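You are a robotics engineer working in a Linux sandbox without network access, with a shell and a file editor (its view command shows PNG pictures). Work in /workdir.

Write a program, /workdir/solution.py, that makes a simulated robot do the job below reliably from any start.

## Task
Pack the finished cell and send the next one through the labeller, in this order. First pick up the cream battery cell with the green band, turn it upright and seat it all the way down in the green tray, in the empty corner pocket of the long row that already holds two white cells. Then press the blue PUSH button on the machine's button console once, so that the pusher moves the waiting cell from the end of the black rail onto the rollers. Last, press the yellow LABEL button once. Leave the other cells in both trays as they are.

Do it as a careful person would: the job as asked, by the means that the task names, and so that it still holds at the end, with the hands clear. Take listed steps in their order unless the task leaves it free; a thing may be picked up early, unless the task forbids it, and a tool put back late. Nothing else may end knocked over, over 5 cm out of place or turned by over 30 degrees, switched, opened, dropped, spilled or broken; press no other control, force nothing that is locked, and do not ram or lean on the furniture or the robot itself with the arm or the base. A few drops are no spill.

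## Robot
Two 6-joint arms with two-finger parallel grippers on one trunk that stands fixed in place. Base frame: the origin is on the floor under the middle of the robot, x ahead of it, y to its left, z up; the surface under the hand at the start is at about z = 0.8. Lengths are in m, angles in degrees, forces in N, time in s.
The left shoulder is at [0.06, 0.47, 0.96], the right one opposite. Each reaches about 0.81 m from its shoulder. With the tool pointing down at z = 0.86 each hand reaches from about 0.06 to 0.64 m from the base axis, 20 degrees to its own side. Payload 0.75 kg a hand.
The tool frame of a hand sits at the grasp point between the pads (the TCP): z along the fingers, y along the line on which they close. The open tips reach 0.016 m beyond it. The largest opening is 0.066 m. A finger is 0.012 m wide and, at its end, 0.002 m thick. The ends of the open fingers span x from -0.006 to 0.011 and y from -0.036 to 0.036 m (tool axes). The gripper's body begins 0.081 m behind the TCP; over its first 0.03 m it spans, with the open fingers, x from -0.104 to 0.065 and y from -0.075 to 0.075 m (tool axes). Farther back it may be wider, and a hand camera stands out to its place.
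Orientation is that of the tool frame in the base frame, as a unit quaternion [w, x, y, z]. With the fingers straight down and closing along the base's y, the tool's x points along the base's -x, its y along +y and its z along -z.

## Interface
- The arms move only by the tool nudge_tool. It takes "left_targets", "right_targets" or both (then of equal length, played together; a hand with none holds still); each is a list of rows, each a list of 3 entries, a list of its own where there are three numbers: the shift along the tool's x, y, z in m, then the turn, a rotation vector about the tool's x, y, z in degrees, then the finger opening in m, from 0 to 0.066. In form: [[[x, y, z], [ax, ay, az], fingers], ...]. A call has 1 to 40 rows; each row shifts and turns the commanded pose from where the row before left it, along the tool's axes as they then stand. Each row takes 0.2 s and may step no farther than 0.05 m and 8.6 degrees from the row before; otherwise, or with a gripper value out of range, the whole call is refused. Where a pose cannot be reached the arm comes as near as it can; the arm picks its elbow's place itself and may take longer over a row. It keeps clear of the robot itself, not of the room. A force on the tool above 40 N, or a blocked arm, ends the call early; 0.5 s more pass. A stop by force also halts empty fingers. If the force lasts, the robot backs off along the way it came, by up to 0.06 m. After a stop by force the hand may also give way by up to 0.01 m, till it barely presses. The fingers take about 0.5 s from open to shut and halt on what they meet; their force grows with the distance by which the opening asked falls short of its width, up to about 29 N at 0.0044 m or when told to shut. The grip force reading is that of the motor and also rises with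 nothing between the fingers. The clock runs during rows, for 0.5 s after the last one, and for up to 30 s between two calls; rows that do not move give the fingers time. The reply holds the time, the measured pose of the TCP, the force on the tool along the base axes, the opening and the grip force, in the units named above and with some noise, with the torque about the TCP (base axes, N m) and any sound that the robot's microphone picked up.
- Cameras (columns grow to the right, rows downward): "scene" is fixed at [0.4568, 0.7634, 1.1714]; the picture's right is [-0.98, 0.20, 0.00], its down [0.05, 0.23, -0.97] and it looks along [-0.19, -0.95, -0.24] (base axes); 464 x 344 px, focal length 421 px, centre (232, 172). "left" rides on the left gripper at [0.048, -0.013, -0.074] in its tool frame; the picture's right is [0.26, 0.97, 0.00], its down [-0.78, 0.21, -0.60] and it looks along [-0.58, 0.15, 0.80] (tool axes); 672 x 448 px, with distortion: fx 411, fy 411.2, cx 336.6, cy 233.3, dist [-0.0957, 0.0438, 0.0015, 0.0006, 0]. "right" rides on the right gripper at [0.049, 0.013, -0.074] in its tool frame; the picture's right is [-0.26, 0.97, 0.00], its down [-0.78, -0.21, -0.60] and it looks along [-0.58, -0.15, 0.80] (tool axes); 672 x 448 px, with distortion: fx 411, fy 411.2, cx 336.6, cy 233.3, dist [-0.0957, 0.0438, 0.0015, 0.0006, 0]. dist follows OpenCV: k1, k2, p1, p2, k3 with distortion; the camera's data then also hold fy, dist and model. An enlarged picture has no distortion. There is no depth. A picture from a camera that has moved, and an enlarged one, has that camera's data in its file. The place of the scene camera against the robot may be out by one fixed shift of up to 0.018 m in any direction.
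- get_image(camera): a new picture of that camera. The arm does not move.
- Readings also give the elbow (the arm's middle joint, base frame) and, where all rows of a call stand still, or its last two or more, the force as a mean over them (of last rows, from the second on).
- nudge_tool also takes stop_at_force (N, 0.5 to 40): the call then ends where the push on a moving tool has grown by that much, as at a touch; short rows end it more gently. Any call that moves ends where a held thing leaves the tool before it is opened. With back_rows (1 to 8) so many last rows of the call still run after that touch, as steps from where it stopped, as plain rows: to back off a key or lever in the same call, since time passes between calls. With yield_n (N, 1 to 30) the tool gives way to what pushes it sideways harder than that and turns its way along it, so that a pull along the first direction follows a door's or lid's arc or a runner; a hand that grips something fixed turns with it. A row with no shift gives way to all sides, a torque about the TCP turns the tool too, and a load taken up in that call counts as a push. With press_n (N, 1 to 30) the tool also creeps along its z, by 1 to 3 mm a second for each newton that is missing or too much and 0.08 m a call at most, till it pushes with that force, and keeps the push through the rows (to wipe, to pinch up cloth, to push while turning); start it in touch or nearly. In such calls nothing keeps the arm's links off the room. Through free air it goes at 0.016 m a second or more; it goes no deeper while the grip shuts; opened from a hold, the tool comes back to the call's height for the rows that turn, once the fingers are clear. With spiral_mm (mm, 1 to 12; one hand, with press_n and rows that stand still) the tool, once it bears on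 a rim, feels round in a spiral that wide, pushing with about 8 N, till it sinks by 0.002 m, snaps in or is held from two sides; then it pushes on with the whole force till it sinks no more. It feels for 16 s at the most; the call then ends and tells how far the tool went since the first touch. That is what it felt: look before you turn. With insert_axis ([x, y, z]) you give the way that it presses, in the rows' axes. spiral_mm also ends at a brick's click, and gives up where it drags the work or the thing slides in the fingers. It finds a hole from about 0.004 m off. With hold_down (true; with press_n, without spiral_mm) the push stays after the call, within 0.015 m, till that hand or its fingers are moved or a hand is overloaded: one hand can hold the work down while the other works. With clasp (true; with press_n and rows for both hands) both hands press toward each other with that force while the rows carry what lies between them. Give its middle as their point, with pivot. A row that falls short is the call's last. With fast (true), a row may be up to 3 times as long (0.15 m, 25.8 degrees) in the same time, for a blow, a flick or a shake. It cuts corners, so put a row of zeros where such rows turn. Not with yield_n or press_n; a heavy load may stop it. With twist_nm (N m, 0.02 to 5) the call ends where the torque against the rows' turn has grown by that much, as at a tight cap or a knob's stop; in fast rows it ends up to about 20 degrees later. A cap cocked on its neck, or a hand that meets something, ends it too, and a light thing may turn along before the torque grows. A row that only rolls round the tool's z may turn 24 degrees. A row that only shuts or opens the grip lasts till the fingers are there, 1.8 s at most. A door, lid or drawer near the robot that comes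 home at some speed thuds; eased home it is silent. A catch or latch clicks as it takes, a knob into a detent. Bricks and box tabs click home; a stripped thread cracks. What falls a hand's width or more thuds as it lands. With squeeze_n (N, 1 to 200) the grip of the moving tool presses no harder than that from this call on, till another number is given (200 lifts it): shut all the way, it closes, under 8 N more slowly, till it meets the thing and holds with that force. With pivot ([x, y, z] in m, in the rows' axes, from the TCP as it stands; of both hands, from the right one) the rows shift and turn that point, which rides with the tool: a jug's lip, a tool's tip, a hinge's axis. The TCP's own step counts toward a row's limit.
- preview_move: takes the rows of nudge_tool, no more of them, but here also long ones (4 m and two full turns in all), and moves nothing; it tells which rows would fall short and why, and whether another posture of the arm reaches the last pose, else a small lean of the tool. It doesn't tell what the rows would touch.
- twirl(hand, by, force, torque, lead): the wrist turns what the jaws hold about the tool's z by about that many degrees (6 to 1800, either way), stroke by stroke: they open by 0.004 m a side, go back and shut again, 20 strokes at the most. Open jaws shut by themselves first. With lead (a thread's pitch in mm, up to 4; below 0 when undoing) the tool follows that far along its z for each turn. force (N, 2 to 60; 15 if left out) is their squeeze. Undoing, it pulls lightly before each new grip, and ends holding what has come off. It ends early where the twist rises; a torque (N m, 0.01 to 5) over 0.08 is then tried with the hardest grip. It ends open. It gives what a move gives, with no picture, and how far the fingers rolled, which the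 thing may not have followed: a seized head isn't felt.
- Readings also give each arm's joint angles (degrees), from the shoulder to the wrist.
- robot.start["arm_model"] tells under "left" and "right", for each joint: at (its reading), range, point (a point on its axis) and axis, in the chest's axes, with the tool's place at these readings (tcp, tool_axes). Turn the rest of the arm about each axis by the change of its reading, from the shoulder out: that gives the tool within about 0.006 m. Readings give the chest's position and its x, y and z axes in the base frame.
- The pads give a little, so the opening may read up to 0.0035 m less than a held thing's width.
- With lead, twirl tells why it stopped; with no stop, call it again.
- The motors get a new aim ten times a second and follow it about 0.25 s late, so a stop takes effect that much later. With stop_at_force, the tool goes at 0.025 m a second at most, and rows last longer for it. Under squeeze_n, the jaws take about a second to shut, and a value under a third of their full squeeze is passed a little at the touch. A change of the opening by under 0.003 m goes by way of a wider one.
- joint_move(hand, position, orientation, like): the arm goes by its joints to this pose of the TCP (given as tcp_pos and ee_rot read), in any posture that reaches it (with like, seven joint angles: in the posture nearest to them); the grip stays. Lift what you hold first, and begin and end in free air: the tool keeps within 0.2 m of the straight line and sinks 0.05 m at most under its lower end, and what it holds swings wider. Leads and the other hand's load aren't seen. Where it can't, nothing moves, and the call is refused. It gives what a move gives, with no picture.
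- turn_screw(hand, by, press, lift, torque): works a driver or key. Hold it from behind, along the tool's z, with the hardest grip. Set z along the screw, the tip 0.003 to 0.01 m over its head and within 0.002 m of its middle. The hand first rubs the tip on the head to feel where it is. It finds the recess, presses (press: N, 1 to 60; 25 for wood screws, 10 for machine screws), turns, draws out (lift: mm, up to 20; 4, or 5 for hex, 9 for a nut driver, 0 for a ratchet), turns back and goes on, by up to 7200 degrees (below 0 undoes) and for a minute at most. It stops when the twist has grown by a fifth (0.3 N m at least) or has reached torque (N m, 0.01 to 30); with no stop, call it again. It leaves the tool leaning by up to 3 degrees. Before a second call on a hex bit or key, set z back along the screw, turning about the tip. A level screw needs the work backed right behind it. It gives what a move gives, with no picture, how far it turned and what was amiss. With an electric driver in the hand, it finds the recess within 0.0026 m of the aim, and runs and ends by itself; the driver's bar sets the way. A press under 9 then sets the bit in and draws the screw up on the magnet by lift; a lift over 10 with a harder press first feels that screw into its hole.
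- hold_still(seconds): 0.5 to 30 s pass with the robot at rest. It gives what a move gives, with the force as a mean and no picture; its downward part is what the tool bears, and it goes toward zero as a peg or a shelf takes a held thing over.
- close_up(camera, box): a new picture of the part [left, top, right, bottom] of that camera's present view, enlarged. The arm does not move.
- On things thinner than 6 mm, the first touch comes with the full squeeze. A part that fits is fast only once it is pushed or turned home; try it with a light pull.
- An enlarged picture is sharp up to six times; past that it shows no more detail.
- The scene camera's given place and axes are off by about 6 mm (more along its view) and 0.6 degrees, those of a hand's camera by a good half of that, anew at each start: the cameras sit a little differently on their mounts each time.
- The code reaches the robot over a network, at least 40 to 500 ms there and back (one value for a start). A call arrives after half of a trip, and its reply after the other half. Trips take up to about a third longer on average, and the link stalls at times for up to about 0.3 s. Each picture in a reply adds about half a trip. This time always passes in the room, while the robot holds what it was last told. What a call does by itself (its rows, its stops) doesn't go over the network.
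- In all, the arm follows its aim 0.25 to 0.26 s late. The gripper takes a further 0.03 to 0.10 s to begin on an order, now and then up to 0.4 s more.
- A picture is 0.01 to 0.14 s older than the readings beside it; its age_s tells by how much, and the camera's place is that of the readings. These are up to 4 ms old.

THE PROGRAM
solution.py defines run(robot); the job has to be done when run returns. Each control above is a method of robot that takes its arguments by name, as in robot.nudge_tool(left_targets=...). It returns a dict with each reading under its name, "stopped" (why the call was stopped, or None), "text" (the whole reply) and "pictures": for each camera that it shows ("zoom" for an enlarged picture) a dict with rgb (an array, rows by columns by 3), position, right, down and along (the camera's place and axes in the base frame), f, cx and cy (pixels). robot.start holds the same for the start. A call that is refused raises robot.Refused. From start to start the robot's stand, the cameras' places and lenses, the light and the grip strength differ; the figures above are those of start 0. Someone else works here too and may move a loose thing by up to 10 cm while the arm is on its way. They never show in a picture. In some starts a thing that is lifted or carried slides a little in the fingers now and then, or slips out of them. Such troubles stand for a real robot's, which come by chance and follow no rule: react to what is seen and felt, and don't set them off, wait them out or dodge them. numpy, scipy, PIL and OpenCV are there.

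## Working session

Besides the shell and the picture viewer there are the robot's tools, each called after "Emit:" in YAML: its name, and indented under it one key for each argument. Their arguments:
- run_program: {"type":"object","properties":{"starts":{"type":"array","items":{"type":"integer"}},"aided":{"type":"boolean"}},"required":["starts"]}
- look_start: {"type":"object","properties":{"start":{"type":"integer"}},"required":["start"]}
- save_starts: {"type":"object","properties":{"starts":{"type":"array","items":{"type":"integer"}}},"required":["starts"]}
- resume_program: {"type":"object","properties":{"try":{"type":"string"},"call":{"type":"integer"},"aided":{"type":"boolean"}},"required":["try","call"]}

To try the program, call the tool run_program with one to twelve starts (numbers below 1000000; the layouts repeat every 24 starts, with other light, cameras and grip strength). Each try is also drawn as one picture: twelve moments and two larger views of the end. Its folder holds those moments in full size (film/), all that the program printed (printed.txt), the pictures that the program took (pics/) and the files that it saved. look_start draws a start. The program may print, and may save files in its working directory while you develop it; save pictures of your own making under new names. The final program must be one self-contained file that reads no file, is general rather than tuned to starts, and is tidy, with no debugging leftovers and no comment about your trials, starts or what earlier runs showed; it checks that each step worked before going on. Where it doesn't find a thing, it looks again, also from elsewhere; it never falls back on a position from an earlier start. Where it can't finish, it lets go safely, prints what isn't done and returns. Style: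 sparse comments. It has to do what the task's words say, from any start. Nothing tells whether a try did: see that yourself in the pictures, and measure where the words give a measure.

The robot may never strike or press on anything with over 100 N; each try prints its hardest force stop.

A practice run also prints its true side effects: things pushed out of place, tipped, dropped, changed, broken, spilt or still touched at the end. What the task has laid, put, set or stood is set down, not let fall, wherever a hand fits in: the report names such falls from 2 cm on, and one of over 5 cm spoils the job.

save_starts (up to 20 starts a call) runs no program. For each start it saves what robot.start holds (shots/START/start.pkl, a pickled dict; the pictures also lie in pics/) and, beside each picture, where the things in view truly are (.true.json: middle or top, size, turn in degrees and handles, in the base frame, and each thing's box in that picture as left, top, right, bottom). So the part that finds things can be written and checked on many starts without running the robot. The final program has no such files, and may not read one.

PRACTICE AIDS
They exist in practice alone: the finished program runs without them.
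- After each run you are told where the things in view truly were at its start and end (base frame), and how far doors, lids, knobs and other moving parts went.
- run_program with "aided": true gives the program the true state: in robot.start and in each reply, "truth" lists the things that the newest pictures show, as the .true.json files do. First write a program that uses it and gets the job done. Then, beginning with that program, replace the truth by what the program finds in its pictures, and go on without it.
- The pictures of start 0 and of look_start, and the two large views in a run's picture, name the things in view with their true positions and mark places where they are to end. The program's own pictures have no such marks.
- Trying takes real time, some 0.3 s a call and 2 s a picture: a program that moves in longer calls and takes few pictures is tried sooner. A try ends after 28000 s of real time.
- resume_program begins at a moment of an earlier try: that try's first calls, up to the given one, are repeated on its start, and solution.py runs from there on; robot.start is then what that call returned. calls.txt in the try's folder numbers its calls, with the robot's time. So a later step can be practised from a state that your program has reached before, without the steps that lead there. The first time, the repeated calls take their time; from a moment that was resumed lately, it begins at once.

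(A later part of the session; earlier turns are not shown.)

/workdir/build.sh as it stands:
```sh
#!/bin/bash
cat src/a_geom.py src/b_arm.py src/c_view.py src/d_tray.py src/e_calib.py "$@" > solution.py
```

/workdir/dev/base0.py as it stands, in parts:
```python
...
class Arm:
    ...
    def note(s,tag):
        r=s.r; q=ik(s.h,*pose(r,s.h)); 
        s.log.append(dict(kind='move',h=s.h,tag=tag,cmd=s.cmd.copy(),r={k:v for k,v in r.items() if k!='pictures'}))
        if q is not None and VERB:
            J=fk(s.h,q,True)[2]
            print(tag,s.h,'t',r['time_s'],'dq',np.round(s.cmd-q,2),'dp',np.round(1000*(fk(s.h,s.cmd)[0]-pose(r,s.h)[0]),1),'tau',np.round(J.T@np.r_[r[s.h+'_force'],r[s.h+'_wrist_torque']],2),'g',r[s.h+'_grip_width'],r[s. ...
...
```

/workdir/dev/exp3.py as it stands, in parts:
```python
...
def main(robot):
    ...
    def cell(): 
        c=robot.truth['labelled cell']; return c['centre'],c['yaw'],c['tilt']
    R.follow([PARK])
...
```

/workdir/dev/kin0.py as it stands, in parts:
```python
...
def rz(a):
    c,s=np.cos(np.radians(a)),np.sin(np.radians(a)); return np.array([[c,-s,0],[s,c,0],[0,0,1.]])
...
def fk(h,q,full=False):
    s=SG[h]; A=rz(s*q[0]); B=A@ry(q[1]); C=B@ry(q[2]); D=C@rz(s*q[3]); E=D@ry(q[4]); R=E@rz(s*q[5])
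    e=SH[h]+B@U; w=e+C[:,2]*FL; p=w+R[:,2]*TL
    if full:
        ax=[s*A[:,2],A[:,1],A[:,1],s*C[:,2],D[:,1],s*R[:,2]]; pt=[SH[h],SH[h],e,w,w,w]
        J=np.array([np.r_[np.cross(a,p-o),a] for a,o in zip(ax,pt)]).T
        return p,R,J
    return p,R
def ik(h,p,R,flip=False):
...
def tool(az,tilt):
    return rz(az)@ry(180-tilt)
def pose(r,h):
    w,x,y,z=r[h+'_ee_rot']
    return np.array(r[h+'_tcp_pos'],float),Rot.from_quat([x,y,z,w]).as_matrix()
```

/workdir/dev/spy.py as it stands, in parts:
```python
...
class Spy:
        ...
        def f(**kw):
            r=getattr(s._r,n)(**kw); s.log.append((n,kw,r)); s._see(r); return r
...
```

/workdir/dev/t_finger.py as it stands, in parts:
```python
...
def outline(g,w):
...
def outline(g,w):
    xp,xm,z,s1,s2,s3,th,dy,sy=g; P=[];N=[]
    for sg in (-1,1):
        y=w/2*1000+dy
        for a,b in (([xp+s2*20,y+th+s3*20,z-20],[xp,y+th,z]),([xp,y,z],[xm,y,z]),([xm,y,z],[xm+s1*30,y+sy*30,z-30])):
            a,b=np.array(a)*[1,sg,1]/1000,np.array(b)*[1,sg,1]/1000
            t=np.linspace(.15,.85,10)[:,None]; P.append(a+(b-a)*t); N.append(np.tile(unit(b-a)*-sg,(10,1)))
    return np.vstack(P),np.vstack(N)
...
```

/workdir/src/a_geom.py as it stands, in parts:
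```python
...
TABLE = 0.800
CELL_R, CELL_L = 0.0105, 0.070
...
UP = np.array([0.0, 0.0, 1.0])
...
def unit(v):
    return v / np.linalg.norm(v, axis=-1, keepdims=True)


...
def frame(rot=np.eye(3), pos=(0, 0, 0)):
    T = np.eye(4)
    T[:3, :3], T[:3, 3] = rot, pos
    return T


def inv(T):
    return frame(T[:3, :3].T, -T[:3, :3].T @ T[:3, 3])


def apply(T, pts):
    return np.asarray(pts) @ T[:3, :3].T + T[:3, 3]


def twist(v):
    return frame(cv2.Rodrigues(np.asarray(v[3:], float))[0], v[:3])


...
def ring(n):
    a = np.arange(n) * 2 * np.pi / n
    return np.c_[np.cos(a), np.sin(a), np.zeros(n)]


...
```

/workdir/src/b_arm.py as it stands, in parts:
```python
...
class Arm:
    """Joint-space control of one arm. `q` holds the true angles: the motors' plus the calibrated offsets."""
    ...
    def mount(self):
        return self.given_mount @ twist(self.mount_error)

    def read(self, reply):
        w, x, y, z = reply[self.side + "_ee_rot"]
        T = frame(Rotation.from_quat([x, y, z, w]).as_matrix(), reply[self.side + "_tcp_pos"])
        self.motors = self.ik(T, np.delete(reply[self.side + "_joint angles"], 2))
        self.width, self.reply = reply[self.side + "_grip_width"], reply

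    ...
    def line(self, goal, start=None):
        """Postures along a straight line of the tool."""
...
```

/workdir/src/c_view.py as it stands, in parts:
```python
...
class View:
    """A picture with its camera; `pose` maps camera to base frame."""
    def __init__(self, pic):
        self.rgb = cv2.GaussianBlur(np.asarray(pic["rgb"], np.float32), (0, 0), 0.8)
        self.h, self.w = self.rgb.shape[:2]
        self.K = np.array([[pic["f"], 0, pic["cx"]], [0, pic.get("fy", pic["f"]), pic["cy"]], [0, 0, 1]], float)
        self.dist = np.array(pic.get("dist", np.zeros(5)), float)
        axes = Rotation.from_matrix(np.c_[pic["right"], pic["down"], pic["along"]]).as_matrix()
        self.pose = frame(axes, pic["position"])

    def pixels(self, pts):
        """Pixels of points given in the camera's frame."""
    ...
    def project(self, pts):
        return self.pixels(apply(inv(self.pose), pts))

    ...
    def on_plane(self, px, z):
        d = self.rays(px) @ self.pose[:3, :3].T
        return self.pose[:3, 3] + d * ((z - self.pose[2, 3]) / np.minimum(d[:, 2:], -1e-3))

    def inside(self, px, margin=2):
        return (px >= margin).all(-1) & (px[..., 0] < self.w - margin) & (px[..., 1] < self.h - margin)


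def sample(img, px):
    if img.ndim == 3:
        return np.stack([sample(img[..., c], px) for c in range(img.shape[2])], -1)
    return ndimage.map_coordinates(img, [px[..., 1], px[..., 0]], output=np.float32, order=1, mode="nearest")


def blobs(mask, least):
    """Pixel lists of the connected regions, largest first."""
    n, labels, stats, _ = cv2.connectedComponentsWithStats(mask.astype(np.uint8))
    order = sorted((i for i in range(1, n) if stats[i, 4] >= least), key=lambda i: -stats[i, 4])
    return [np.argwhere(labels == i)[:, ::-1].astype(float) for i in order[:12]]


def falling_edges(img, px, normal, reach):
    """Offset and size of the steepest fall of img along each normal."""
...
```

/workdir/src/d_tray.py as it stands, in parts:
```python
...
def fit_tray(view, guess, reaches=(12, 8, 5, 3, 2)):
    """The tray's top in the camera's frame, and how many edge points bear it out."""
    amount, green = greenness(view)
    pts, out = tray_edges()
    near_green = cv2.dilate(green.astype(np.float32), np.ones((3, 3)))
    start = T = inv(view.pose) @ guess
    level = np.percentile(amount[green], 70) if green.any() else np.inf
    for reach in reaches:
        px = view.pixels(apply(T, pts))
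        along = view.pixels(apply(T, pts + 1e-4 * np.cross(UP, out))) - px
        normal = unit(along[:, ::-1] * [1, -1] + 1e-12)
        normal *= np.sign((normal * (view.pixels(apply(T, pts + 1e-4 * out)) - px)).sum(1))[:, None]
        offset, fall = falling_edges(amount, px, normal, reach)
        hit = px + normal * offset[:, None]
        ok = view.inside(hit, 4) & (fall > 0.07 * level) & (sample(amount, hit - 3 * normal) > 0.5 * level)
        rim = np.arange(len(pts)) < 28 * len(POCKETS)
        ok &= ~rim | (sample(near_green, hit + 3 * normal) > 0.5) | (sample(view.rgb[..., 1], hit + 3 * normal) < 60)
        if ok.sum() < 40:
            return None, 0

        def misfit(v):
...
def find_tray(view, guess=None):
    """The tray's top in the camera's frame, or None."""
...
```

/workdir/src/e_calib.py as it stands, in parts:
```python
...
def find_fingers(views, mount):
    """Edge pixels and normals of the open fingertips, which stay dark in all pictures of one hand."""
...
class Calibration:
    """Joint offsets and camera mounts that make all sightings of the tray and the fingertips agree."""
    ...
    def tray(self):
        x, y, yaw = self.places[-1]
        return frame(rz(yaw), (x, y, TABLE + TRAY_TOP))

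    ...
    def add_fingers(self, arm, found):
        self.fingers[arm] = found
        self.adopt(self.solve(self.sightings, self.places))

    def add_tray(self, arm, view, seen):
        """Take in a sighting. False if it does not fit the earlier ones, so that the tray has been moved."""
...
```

View /workdir/pics/m1.png

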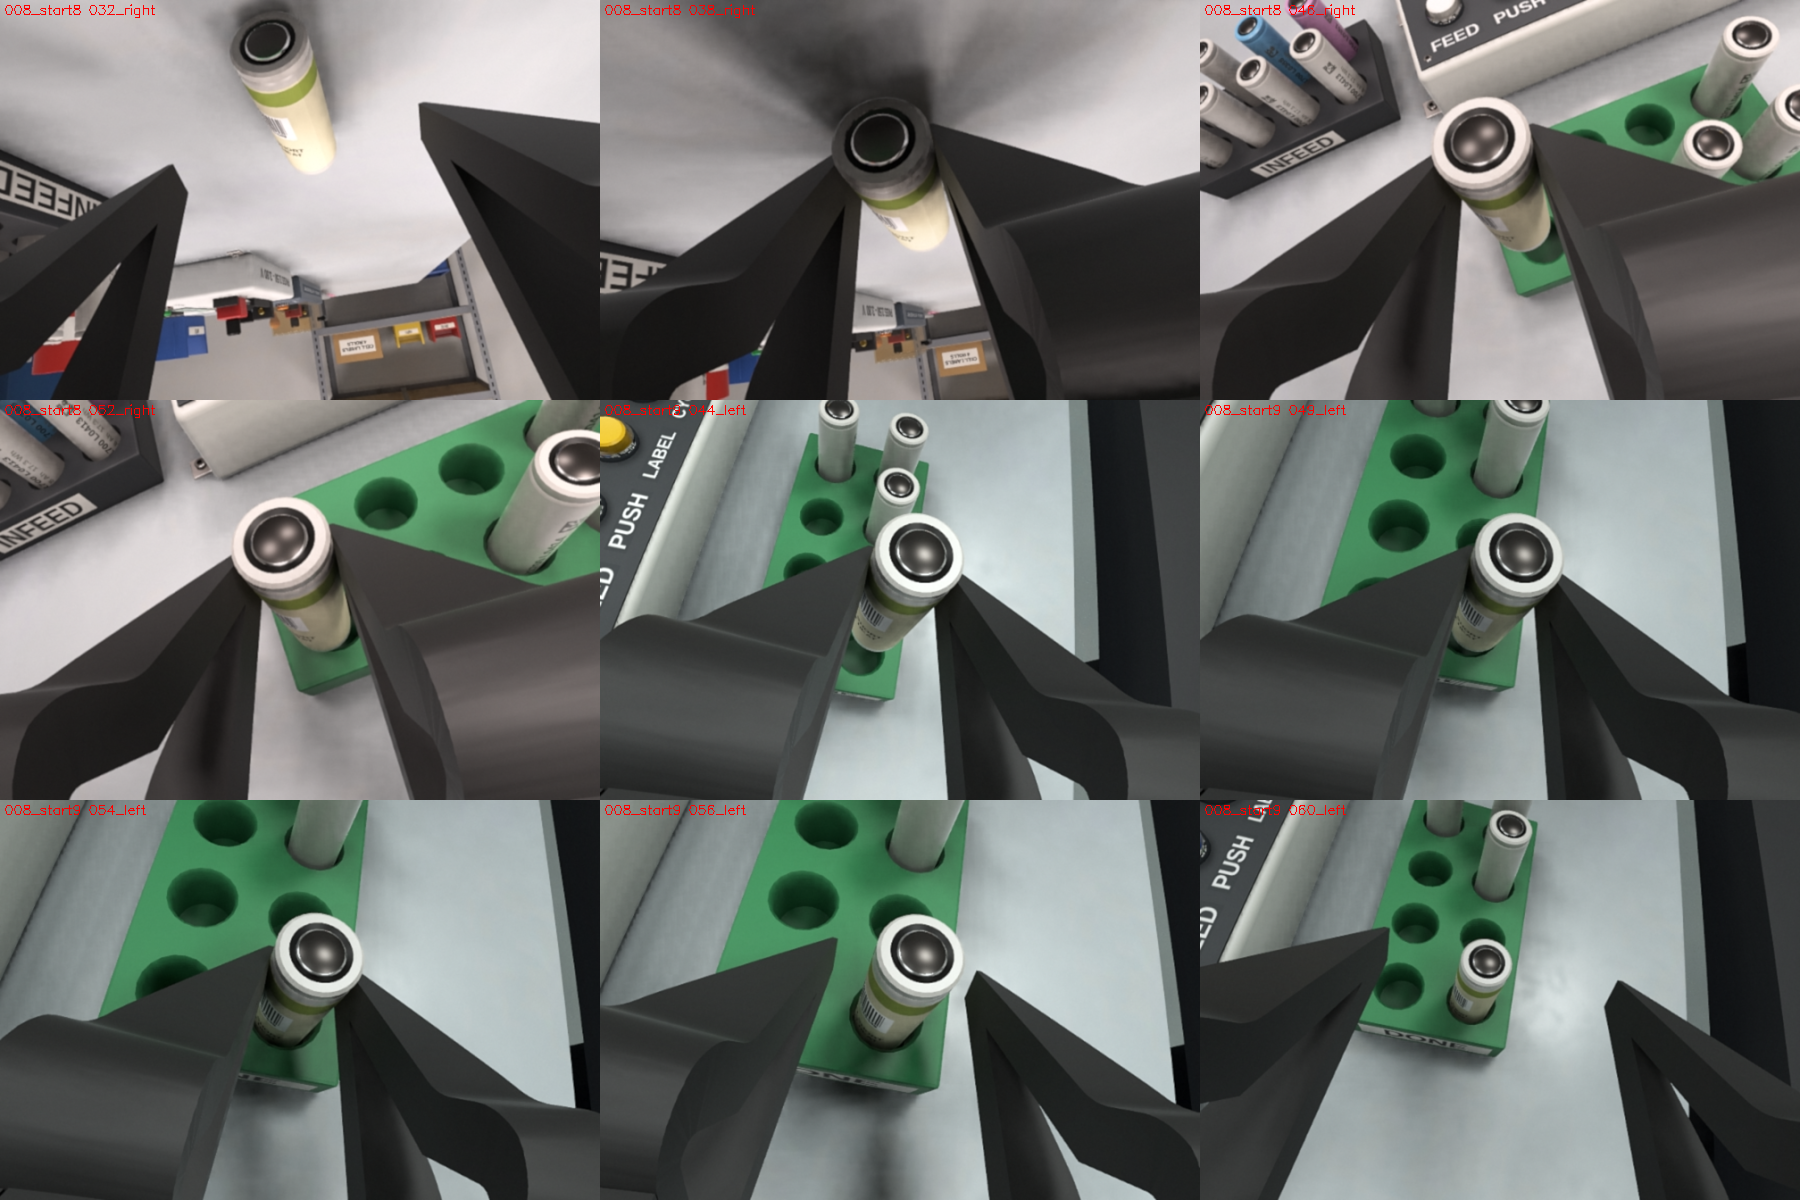

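```bash
cd /workdir; cat > dev/lib.py <<'E'
import sys,pickle,time,glob
sys.path.insert(0,'/workdir/dev')
import kin0
for _f in sorted(glob.glob('/workdir/src/[a-z]_*.py')): exec(compile(open(_f).read(),_f,'exec'))
np.set_printoptions(precision=2,suppress=True,linewidth=200)
class Rb:
    def __init__(s,start): s.start=start
def calibrated(run):
    """views of a Spy log, with poses in the true base frame, and the truth at that time"""
    log=pickle.load(open(run+'/log.pkl','rb')); rb=Rb(log[0][2])
    arms={h:Arm(rb,h) for h in ('left','right')}; cal=Calibration(list(arms.values()))
    V=[]; truth={x['name']:x for x in log[0][2].get('truth',[])}; t0=dict(truth); width={'left':.066,'right':.066}
    for i,(n,kw,r) in enumerate(log):
        for x in r.get('truth') or []: truth[x['name']]=x
        for h in width: width[h]=r.get(h+'_grip_width',width[h])
        if n=='get_image' and kw['camera']!='scene':
            a=arms[kw['camera']]; v=View(r['pictures'][a.side]); v.arm=a; v.i=i; v.truth=dict(truth); v.width=width[a.side]; v.raw=r['pictures'][a.side]['rgb']
            v.motors=a.ik(v.pose@inv(a.given_mount),np.array([55,30,80,0,70,0.])); V.append(v)
    for a in arms.values():
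        vs=[v for v in V if v.arm is a and v.width>0.064][:3]
        for v in vs:
            T=find_tray(v)
            if T is not None: cal.add_tray(a,v,T)
        if len(vs)>1: cal.add_fingers(a,find_fingers(vs,a.mount))
    W=np.eye(4)
    if 'green finished tray' in t0:
        c=cal.tray if cal.tray[0,0]>0 else cal.tray@frame(rz(180))
        W=frame(np.eye(3),np.r_[t0['green finished tray']['centre'][:2],.826])@inv(c)
    for v in V:
        v.tool=W@v.arm.fk(v.motors+v.arm.offsets); v.pose=v.tool@v.arm.mount
    return V
E
cat > dev/t_map.py <<'E'
exec(open('/workdir/dev/lib.py').read())
V=calibrated('runs/008_start9')
out=[]
for k,z in ((0,.8),(1,.853),(3,.8),(3,.853),(2,.833),(5,.8)):
    v=V[k]
    gy,gx=np.meshgrid(np.arange(.36,-.42,-.0013),np.arange(.8,.12,-.0013))
    px=v.project(np.stack([gx,gy,gx*0+z],-1)).astype(np.float32)
    im=cv2.remap(v.raw[:,:,::-1],px,None,cv2.INTER_LINEAR).copy()
    for x in np.arange(.2,.81,.1):
        r=int((.8-x)/.0013); cv2.line(im,(0,r),(999,r),(0,0,255),1); cv2.putText(im,'%.1f'%x,(0,r-2),0,.45,(0,255,255),1)
    for y in np.arange(-.4,.31,.1):
        c=int((.36-y)/.0013); cv2.line(im,(c,0),(c,999),(0,0,255),1); cv2.putText(im,'%.1f'%y,(c+2,14),0,.45,(0,255,255),1)
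    cv2.putText(im,f'z={z}',(250,510),0,.7,(255,255,0),2); out.append(im)
cv2.imwrite('pics/m1.png',np.vstack([np.hstack(out[:3]),np.hstack(out[3:])]))
E
python3 dev/t_map.py
```

```text
(no output)
```

View /workdir/pics/m1.png

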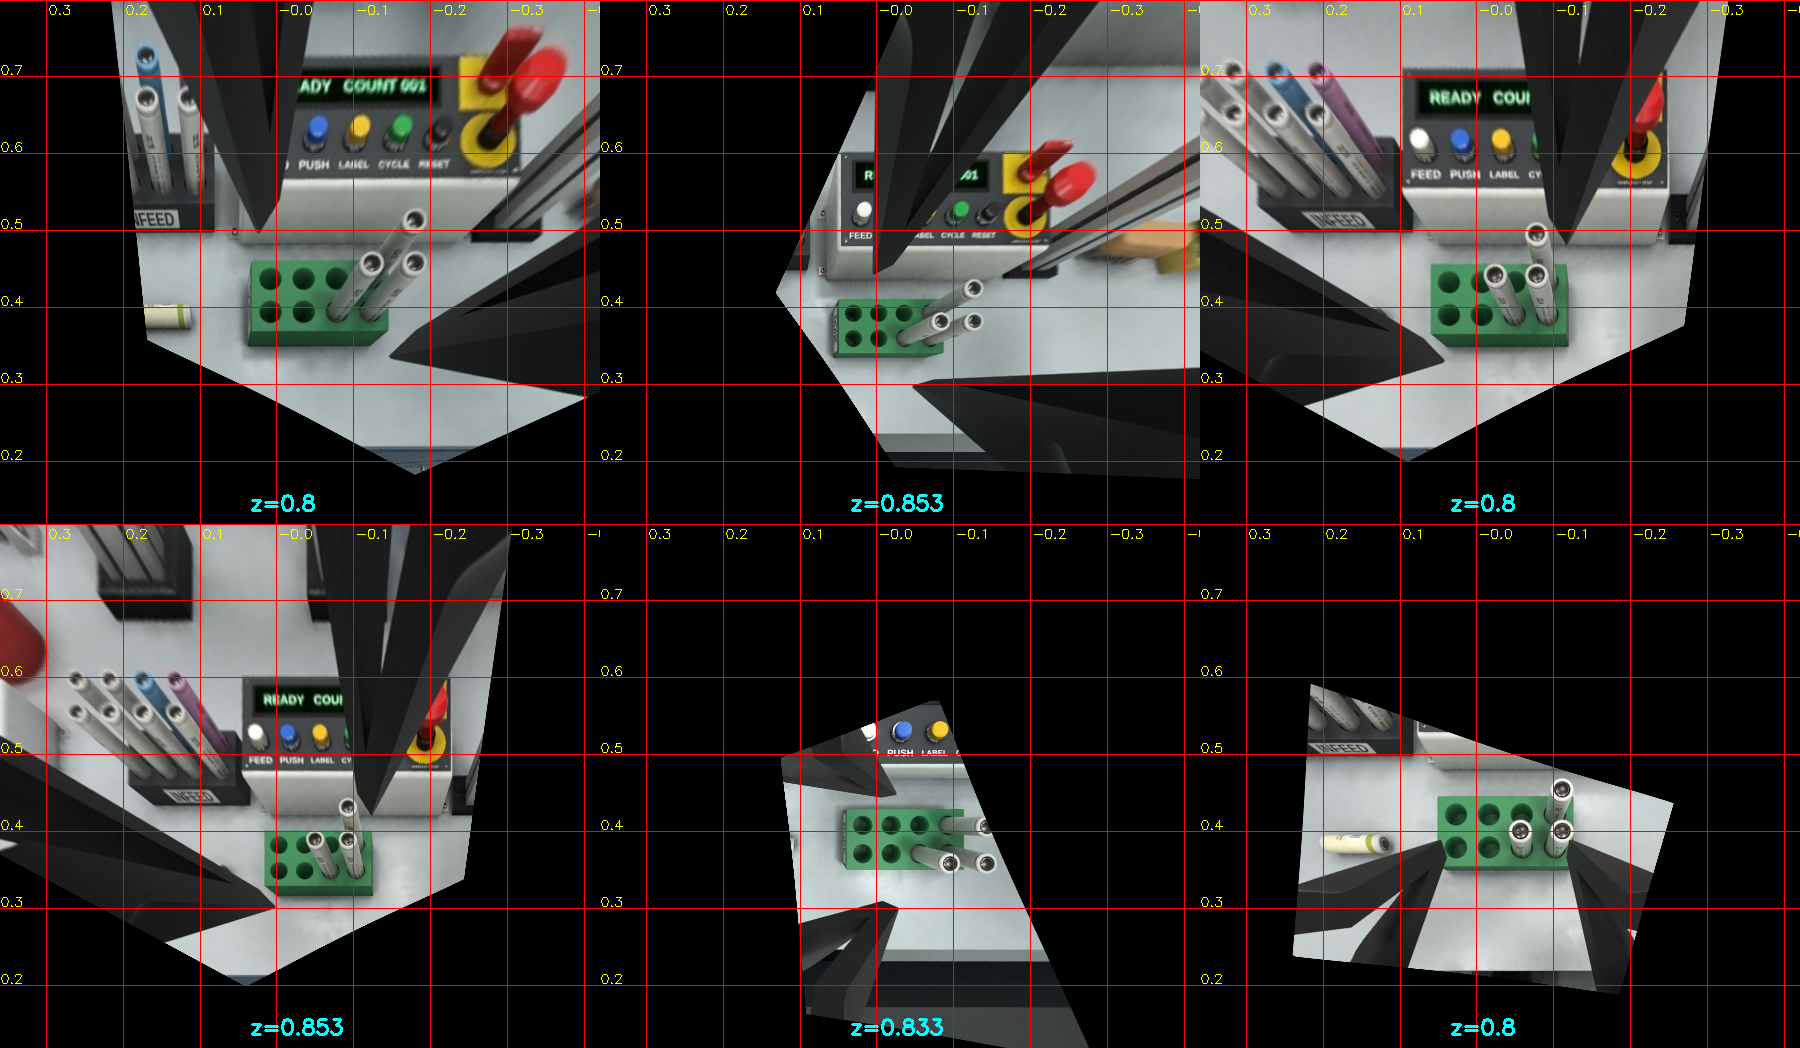

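```bash
cd /workdir; python3 - <<'E'
s=open('src/c_view.py').read()
s=s.replace('''        self.rgb = cv2.GaussianBlur(np.asarray(pic["rgb"], np.float32), (0, 0), 0.8)
''','''        rgb = cv2.GaussianBlur(np.asarray(pic["rgb"], np.float32), (0, 0), 0.8)
        few = rgb[::4, ::4].reshape(-1, 3)
        grey = few[(few.min(1) > 0.75 * few.max(1)) & (few.max(1) > 80) & (few.max(1) < 245)]
        self.rgb = rgb / np.median(grey / grey.mean(1, keepdims=True), 0) if len(grey) > 100 else rgb
''')
s=s.replace('''    def inside(self''','''    def outline(self, pts, along, out):
        """Pixels and outward normals of edge points that run along and face out as given (camera frame)."""
        px = self.pixels(pts)
        normal = unit((self.pixels(pts + 1e-4 * along) - px)[:, ::-1] * [1, -1] + 1e-12)
        return px, normal * np.sign((normal * (self.pixels(pts + 1e-4 * out) - px)).sum(1))[:, None]

    def inside(self''')
open('src/c_view.py','w').write(s)
s=open('src/d_tray.py').read()
s=s.replace('''        px = view.pixels(apply(T, pts))
        along = view.pixels(apply(T, pts + 1e-4 * np.cross(UP, out))) - px
        normal = unit(along[:, ::-1] * [1, -1] + 1e-12)
        normal *= np.sign((normal * (view.pixels(apply(T, pts + 1e-4 * out)) - px)).sum(1))[:, None]
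''','''        px, normal = view.outline(apply(T, pts), np.cross(UP, out) @ T[:3, :3].T, out @ T[:3, :3].T)
''')
open('src/d_tray.py','w').write(s)
E
cat > src/f_cell.py <<'E'

# ---------------------------------------------------------------- the labelled cell
# A cell's frame has its origin in the middle of its foot and z toward the banded end.

LABEL_FOOT, BAND_LOW, BAND_HIGH = 0.004, 0.055, 0.062
CAP_RING, CAP_HEIGHT = 0.0074, 0.070


def cell_frame(foot, axis):
    x = unit(np.cross(np.eye(3)[abs(axis).argmin()], axis))
    return frame(np.c_[x, np.cross(axis, x), axis], foot)


def middle(cell):
    return apply(cell, [0, 0, CELL_L / 2])


def cell_colours(view):
    """Per pixel: how yellow it is, how much like the green band, and how bright."""
    if not hasattr(view, "cell_colours"):
        r, g, b = np.moveaxis(view.rgb, -1, 0)
        yellow = (np.minimum(r, g) - b) / (view.rgb.max(-1) + 20)
        band = np.clip((yellow - 0.2) / 0.12, 0, 1) * np.clip(((g - r) / (g + 20) + 0.03) / 0.05, 0, 1)
        view.cell_colours = np.clip(yellow, 0, 0.45), band, np.log(view.rgb.mean(-1) + 15)
    return view.cell_colours


def facing(foot, axis):
    """For cells in the camera's frame: the side toward the camera, the way across it, and the angle to the limb."""
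    eye = (foot * axis).sum(-1, keepdims=True) * axis - foot
    reach = np.linalg.norm(eye, axis=-1, keepdims=True) + 1e-9
    return eye / reach, np.cross(axis, eye / reach), np.arccos(np.minimum(CELL_R / reach, 1))


def cell_scores(view, foot, axis):
    """How well the colours fit each of many cell poses (camera frame); a good fit is above 1."""
    yellow, band, bright = cell_colours(view)
    front, across, limb = facing(foot, axis)

    def at(img, heights, turns, radius=CELL_R):
        h, t = (a.ravel() for a in np.meshgrid(heights, turns))
        a = (t * limb if radius >= CELL_R else t * np.ones_like(limb))[..., None]
        pts = foot[:, None] + h[:, None] * axis[:, None] + radius * (np.cos(a) * front[:, None] + np.sin(a) * across[:, None])
        return sample(img, view.pixels(pts)).mean(1)

    cream = np.minimum(yellow / 0.14, 1) * (1 - band)
    label = np.linspace(LABEL_FOOT + 0.004, BAND_LOW - 0.004, 5)
    spread, circle = np.linspace(-0.7, 0.7, 5), np.arange(8) * np.pi / 4
    score = at(band, [BAND_LOW + 0.002, BAND_HIGH - 0.002], spread) + at(cream, label, spread)
    score -= at(cream + band, label, [-1, 1], CELL_R + 0.003) + 0.5 * at(cream + band, [-0.004, CELL_L - 0.003], spread)
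    cap = at(bright, [CELL_L], circle, 0.009) - at(bright, [CELL_L], circle, 0.006)
    return score + 0.5 * np.clip(cap, 0, 1) * (((foot + CELL_L * axis) * axis).sum(1) < 0)


def cell_edges(cell):
    """Visible edges of a cell (camera frame): points, tangents, ways out, and which of them ring the terminal."""
    foot, axis = cell[:3, 3], cell[:3, 2]
    front, across, limb = facing(foot, axis)
    radial = lambda a: np.cos(a)[:, None] * front + np.sin(a)[:, None] * across
    h = np.tile(np.linspace(LABEL_FOOT + 0.002, BAND_HIGH - 0.001, 20), 2)[:, None]
    side, arc, rim = radial(np.repeat([-1, 1], 20) * limb), radial(np.linspace(-0.8, 0.8, 12) * limb), radial(np.arange(32) * np.pi / 16)
    parts = [(foot + h * axis + CELL_R * side, side * 0 + axis, side)]
    for height, way in ((LABEL_FOOT, -1), (BAND_LOW, -1), (BAND_HIGH, 1)):
        parts.append((foot + height * axis + CELL_R * arc, np.cross(axis, arc), arc * 0 + way * axis))
    parts.append((foot + CAP_HEIGHT * axis + CAP_RING * rim, np.cross(axis, rim), rim))
    pts, along, out = (np.vstack(p) for p in zip(*parts))
    return pts, along, out, np.arange(len(pts)) >= len(pts) - len(rim)


def fit_cell(view, cell, prior):
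    """Refine a cell's pose (camera frame) on its edges, with the residuals of `prior`; and the share that fits."""
    yellow, _, bright = cell_colours(view)
    scale = view.K[0, 0] / np.linalg.norm(middle(cell))
    pivot = frame(pos=(0, 0, CELL_L / 2))
    for reach in np.maximum(np.array([0.003, 0.002, 0.001, 0.0007]) * scale, (3, 3, 2, 2)):
        pts, along, out, cap = cell_edges(cell)
        px, normal = view.outline(pts, along, out)
        offset, fall = np.where(cap, falling_edges(-0.15 * bright, px, normal, reach), falling_edges(yellow, px, normal, reach))
        hit = px + normal * offset[:, None]
        shown = view.inside(px, 3) & (~cap | (unit(pts[-1]) @ cell[:3, 2] < -0.35))
        ok = shown & (fall > 0.02)
        if ok.sum() < 20:
            return cell, 0.0
        weight = np.clip(fall[ok] / 0.06, 0, 1)

        def moved(v):
            return cell @ pivot @ twist(np.r_[v, 0]) @ inv(pivot)

        def misfit(v):
            T = moved(v)
            err = ((view.pixels(cell_edges(T)[0][ok]) - hit[ok]) * normal[ok]).sum(1)
            return np.r_[weight * np.arcsinh(err), prior(T)]

        fit = least_squares(misfit, np.zeros(5), loss="soft_l1", x_scale=[0.001] * 3 + [0.02] * 2, max_nfev=12)
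        cell = moved(fit.x)
    return cell, (abs(fit.fun[:ok.sum()]) < weight * 1.2).sum() / max(shown.sum(), 60)


def best_cell(view, foot, axis, prior):
    """The best of many guesses (camera frame), refined; or None."""
    scores = cell_scores(view, foot, axis)
    k = scores.argmax()
    if scores[k] < 0.6:
        return None
    cell, share = fit_cell(view, cell_frame(foot[k], axis[k]), prior)
    view.note = scores[k], share, cell_scores(view, cell[None, :3, 3], cell[None, :3, 2])[0]
    return cell if share > 0.4 and view.note[2] > 0.7 else None


def find_held_cell(view, mount):
    """The cell between the fingers, in the tool frame, or None."""
    lean, slide, depth = (a.ravel()[:, None] for a in np.meshgrid(
        np.radians(np.arange(-30, 150, 3)), np.arange(0.002, 0.056, 0.002), np.arange(-0.004, 0.019, 0.002)))
    axis = np.hstack([np.sin(lean), 0 * lean, -np.cos(lean)])
    foot = [0.003, 0, 0] + depth * np.hstack([np.cos(lean), 0 * lean, np.sin(lean)]) - (CELL_L - slide) * axis

    def prior(T):
        held = mount @ T
        return [apply(held, [0, 0, 0.05])[1] / 0.001, held[1, 2] / 0.03]

    cell = best_cell(view, apply(inv(mount), foot), axis @ mount[:3, :3], prior)
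    return None if cell is None else mount @ cell


def find_resting_cell(view, heights):
    """The cell lying or standing on a surface at one of these heights, in the base frame, or None."""
    _, band, _ = cell_colours(view)
    found, back = [], inv(view.pose)
    for spot, floor, standing in itertools.product(blobs(band > 0.5, 25)[:4], heights, (False, True)):
        mid = (BAND_LOW + BAND_HIGH) / 2
        z = floor + (mid if standing else CELL_R)
        centre = np.median(view.on_plane(spot, z + (0 if standing else 0.6 * CELL_R)), 0)
        if np.linalg.norm(centre[:2] - view.pose[:2, 3]) > 0.5:
            continue
        steps = np.arange(-0.012, 0.0121, 0.002)
        spots = np.array([[centre[0] + a, centre[1] + b, z] for a in steps for b in steps])
        ways = UP[None] if standing else ring(72)
        axis = np.repeat(ways, len(spots), 0)
        foot = np.tile(spots, (len(ways), 1)) - mid * axis

        def prior(T):
            W = view.pose @ T
            return np.r_[(apply(W, [0, 0, mid])[2] - z) / 0.0015, (W[:2, 2] if standing else W[2:3, 2]) / 0.015]

        cell = best_cell(view, apply(back, foot), axis @ back[:3, :3].T, prior)
        if cell is not None:
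            found.append((view.note[1] + view.note[2] - 0.1 * np.sum(prior(cell) ** 2), view.pose @ cell))
    return max(found, key=lambda f: f[0])[1] if found else None

E
cat > dev/t_cell.py <<'E'
exec(open('/workdir/dev/lib.py').read())
ims=[];S=[]
for run in sys.argv[1:]:
    for v in calibrated(run):
        tr=v.truth['labelled cell']; t=time.time(); v.note=None
        if v.width<0.025:
            c=find_held_cell(v,v.arm.mount); held=c
            c=None if c is None else v.tool@c
        else: c=find_resting_cell(v,[TABLE,TABLE+0.003]); held=None
        if c is None: print(v.i,'none',v.note); continue
        print(v.i,'%.1fs'%(time.time()-t),np.array(v.note),'err',1000*(middle(c)-tr['centre']),'axis',c[:3,2],tr['tilt'],'' if held is None else (1000*held[:3,3],held[:3,2]))
        im=v.raw[:,:,::-1].copy(); P=v.pixels(cell_edges(inv(v.pose)@c)[0]); m=P.mean(0); r=max(np.ptp(P,axis=0))*.7
        k=300/(2*r); im=cv2.warpAffine(im,np.array([[k,0,150-k*m[0]],[0,k,150-k*m[1]]]),(300,300),flags=cv2.INTER_CUBIC)
        for p in (P-m)*k+150: cv2.circle(im,(int(p[0]*16),int(p[1]*16)),12,(0,0,255),-1,cv2.LINE_AA,4)
        cv2.putText(im,str(v.i),(3,15),0,.5,(0,0,255)); ims.append(im); S.append((v,inv(v.pose)@c))
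while len(ims)%6: ims.append(ims[0]*0)
cv2.imwrite('pics/m1.png',np.vstack([np.hstack(ims[i:i+6]) for i in range(0,min(len(ims),24),6)]))
E
python3 dev/t_cell.py runs/008_start8 runs/008_start9
```

```text
3 0.6s [1.68 0.95 1.71] err [ 0.49 -0.09 -0.34] axis [-0.02 -1.    0.02] 90 
5 none None
8 none None
11 none None
13 none None
15 none None
19 0.7s [1.83 0.9  1.87] err [4.15 3.38 4.18] axis [-0.   -1.    0.01] 90 
21 0.6s [1.65 0.87 1.65] err [ 2.25 -1.3   3.54] axis [ 0.   -1.   -0.02] 90 
23 0.6s [1.82 0.86 1.66] err [ 2.03 -1.09  3.67] axis [ 0.   -1.   -0.02] 90 
26 0.5s [1.9  0.91 1.69] err [ 2.06 -1.26  3.58] axis [-0.   -1.   -0.01] 90 
28 0.3s [1.39 0.87 1.05] err [ 1.91 -0.95  3.57] axis [-0.03 -1.   -0.01] 90 (array([-40.84,  -1.34,  36.84]), array([ 0.82,  0.03, -0.57]))
30 0.3s [1.43 0.88 1.21] err [ 2.59 -1.82  3.86] axis [-0.03 -1.    0.  ] 89 (array([-40.68,  -1.25,  36.64]), array([ 0.82,  0.03, -0.57]))
32 0.3s [1.46 0.87 1.21] err [ 2.5  -1.96  3.57] axis [-0.03 -1.   -0.01] 90 (array([-40.83,  -1.2 ,  36.59]), array([ 0.82,  0.03, -0.57]))
34 0.3s [1.57 0.89 1.6 ] err [ 0.93 -0.29  3.9 ] axis [ 0.   -0.03  1.  ] 2 (array([-40.51,  -0.94,  36.85]), array([ 0.82,  0.02, -0.57]))
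36 0.3s [1.65 0.81 1.62] err [ 1.12 -0.15  4.34] axis [ 0.   -0.02  1.  ] 1 (array([-40.52,  -0.84,  36.87]), array([ 0.82,  0.02, -0.57]))
39 0.4s [1.7  0.81 1.7 ] err [0.9  0.56 4.08] axis [-0.   -0.02  1.  ] 2 (array([-40.49,  -0.81,  36.78]), array([ 0.82,  0.02, -0.57]))
41 0.4s [1.79 0.77 1.77] err [0.78 0.89 3.73] axis [ 0.02 -0.03  1.  ] 2 (array([-41.39,  -0.33,  35.41]), array([ 0.84,  0.01, -0.55]))
3 0.5s [1.63 0.87 1.49] err [-6.17 -1.14  5.97] axis [ 0.01 -1.    0.  ] 90 
5 none None
8 none None
11 none None
13 0.6s [1.15 0.97 1.26] err [-0.7  -5.25  3.91] axis [ 0. -1. -0.] 90 
15 0.6s [1.91 0.95 1.92] err [-0.32 -0.46  3.04] axis [-0.   -1.    0.02] 90 
19 0.7s [0.61 0.   0.65] err [-0.67 -0.53 -0.27] axis [ 0.   -1.    0.02] 90 
21 0.6s [1.67 0.93 1.88] err [-1.04 -0.8   0.02] axis [ 0. -1.  0.] 90 
23 0.6s [1.48 0.91 1.78] err [-0.86 -1.03 -0.26] axis [ 0. -1. -0.] 90 
26 0.6s [1.35 0.88 1.76] err [-0.75 -1.33 -0.26] axis [ 0. -1. -0.] 90 
28 0.4s [1.59 0.81 1.37] err [-0.58 -1.57  0.03] axis [ 0.01 -1.    0.  ] 90 (array([-38.13,  -0.04,  38.98]), array([ 0.82, -0.01, -0.58]))
30 0.4s [1.55 0.83 1.5 ] err [-0.14 -0.99  0.33] axis [ 0.01 -1.    0.  ] 90 (array([-38.15,  -0.03,  39.07]), array([ 0.82, -0.01, -0.58]))
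32 0.4s [1.59 0.82 1.53] err [-0.49 -0.62  0.24] axis [ 0.01 -1.    0.  ] 90 (array([-38.31,  -0.04,  39.15]), array([ 0.82, -0.01, -0.58]))
34 0.4s [1.4  0.83 1.38] err [-0.19  0.37  1.67] axis [-0. -0.  1.] 0 (array([-38.4 ,  -0.17,  39.27]), array([ 0.82, -0.  , -0.57]))
36 0.4s [1.37 0.81 1.34] err [-0.33  0.25  1.11] axis [ 0.01 -0.    1.  ] 0 (array([-38.37,  -0.04,  39.36]), array([ 0.82, -0.01, -0.58]))
39 0.4s [1.43 0.84 1.41] err [-0.56  0.43  0.96] axis [ 0.01 -0.01  1.  ] 0 (array([-38.44,  -0.04,  39.31]), array([ 0.82, -0.01, -0.57]))
41 0.5s [1.5  0.84 1.45] err [0.23 0.62 1.59] axis [0.01 0.   1.  ] 0 (array([-38.43,   0.36,  39.2 ]), array([ 0.82, -0.01, -0.57]))
43 0.5s [1.38 0.71 1.24] err [-0.95  0.7   1.21] axis [0.02 0.01 1.  ] 1 (array([-38.58,   0.73,  38.99]), array([ 0.82, -0.02, -0.57]))
45 0.9s [1.56 0.81 1.85] err [-0.52  0.83  1.27] axis [ 0.   -0.02  1.  ] 0 
48 0.6s [1.63 0.81 1.68] err [-0.15  0.93  1.3 ] axis [ 0.   -0.03  1.  ] 0 
```

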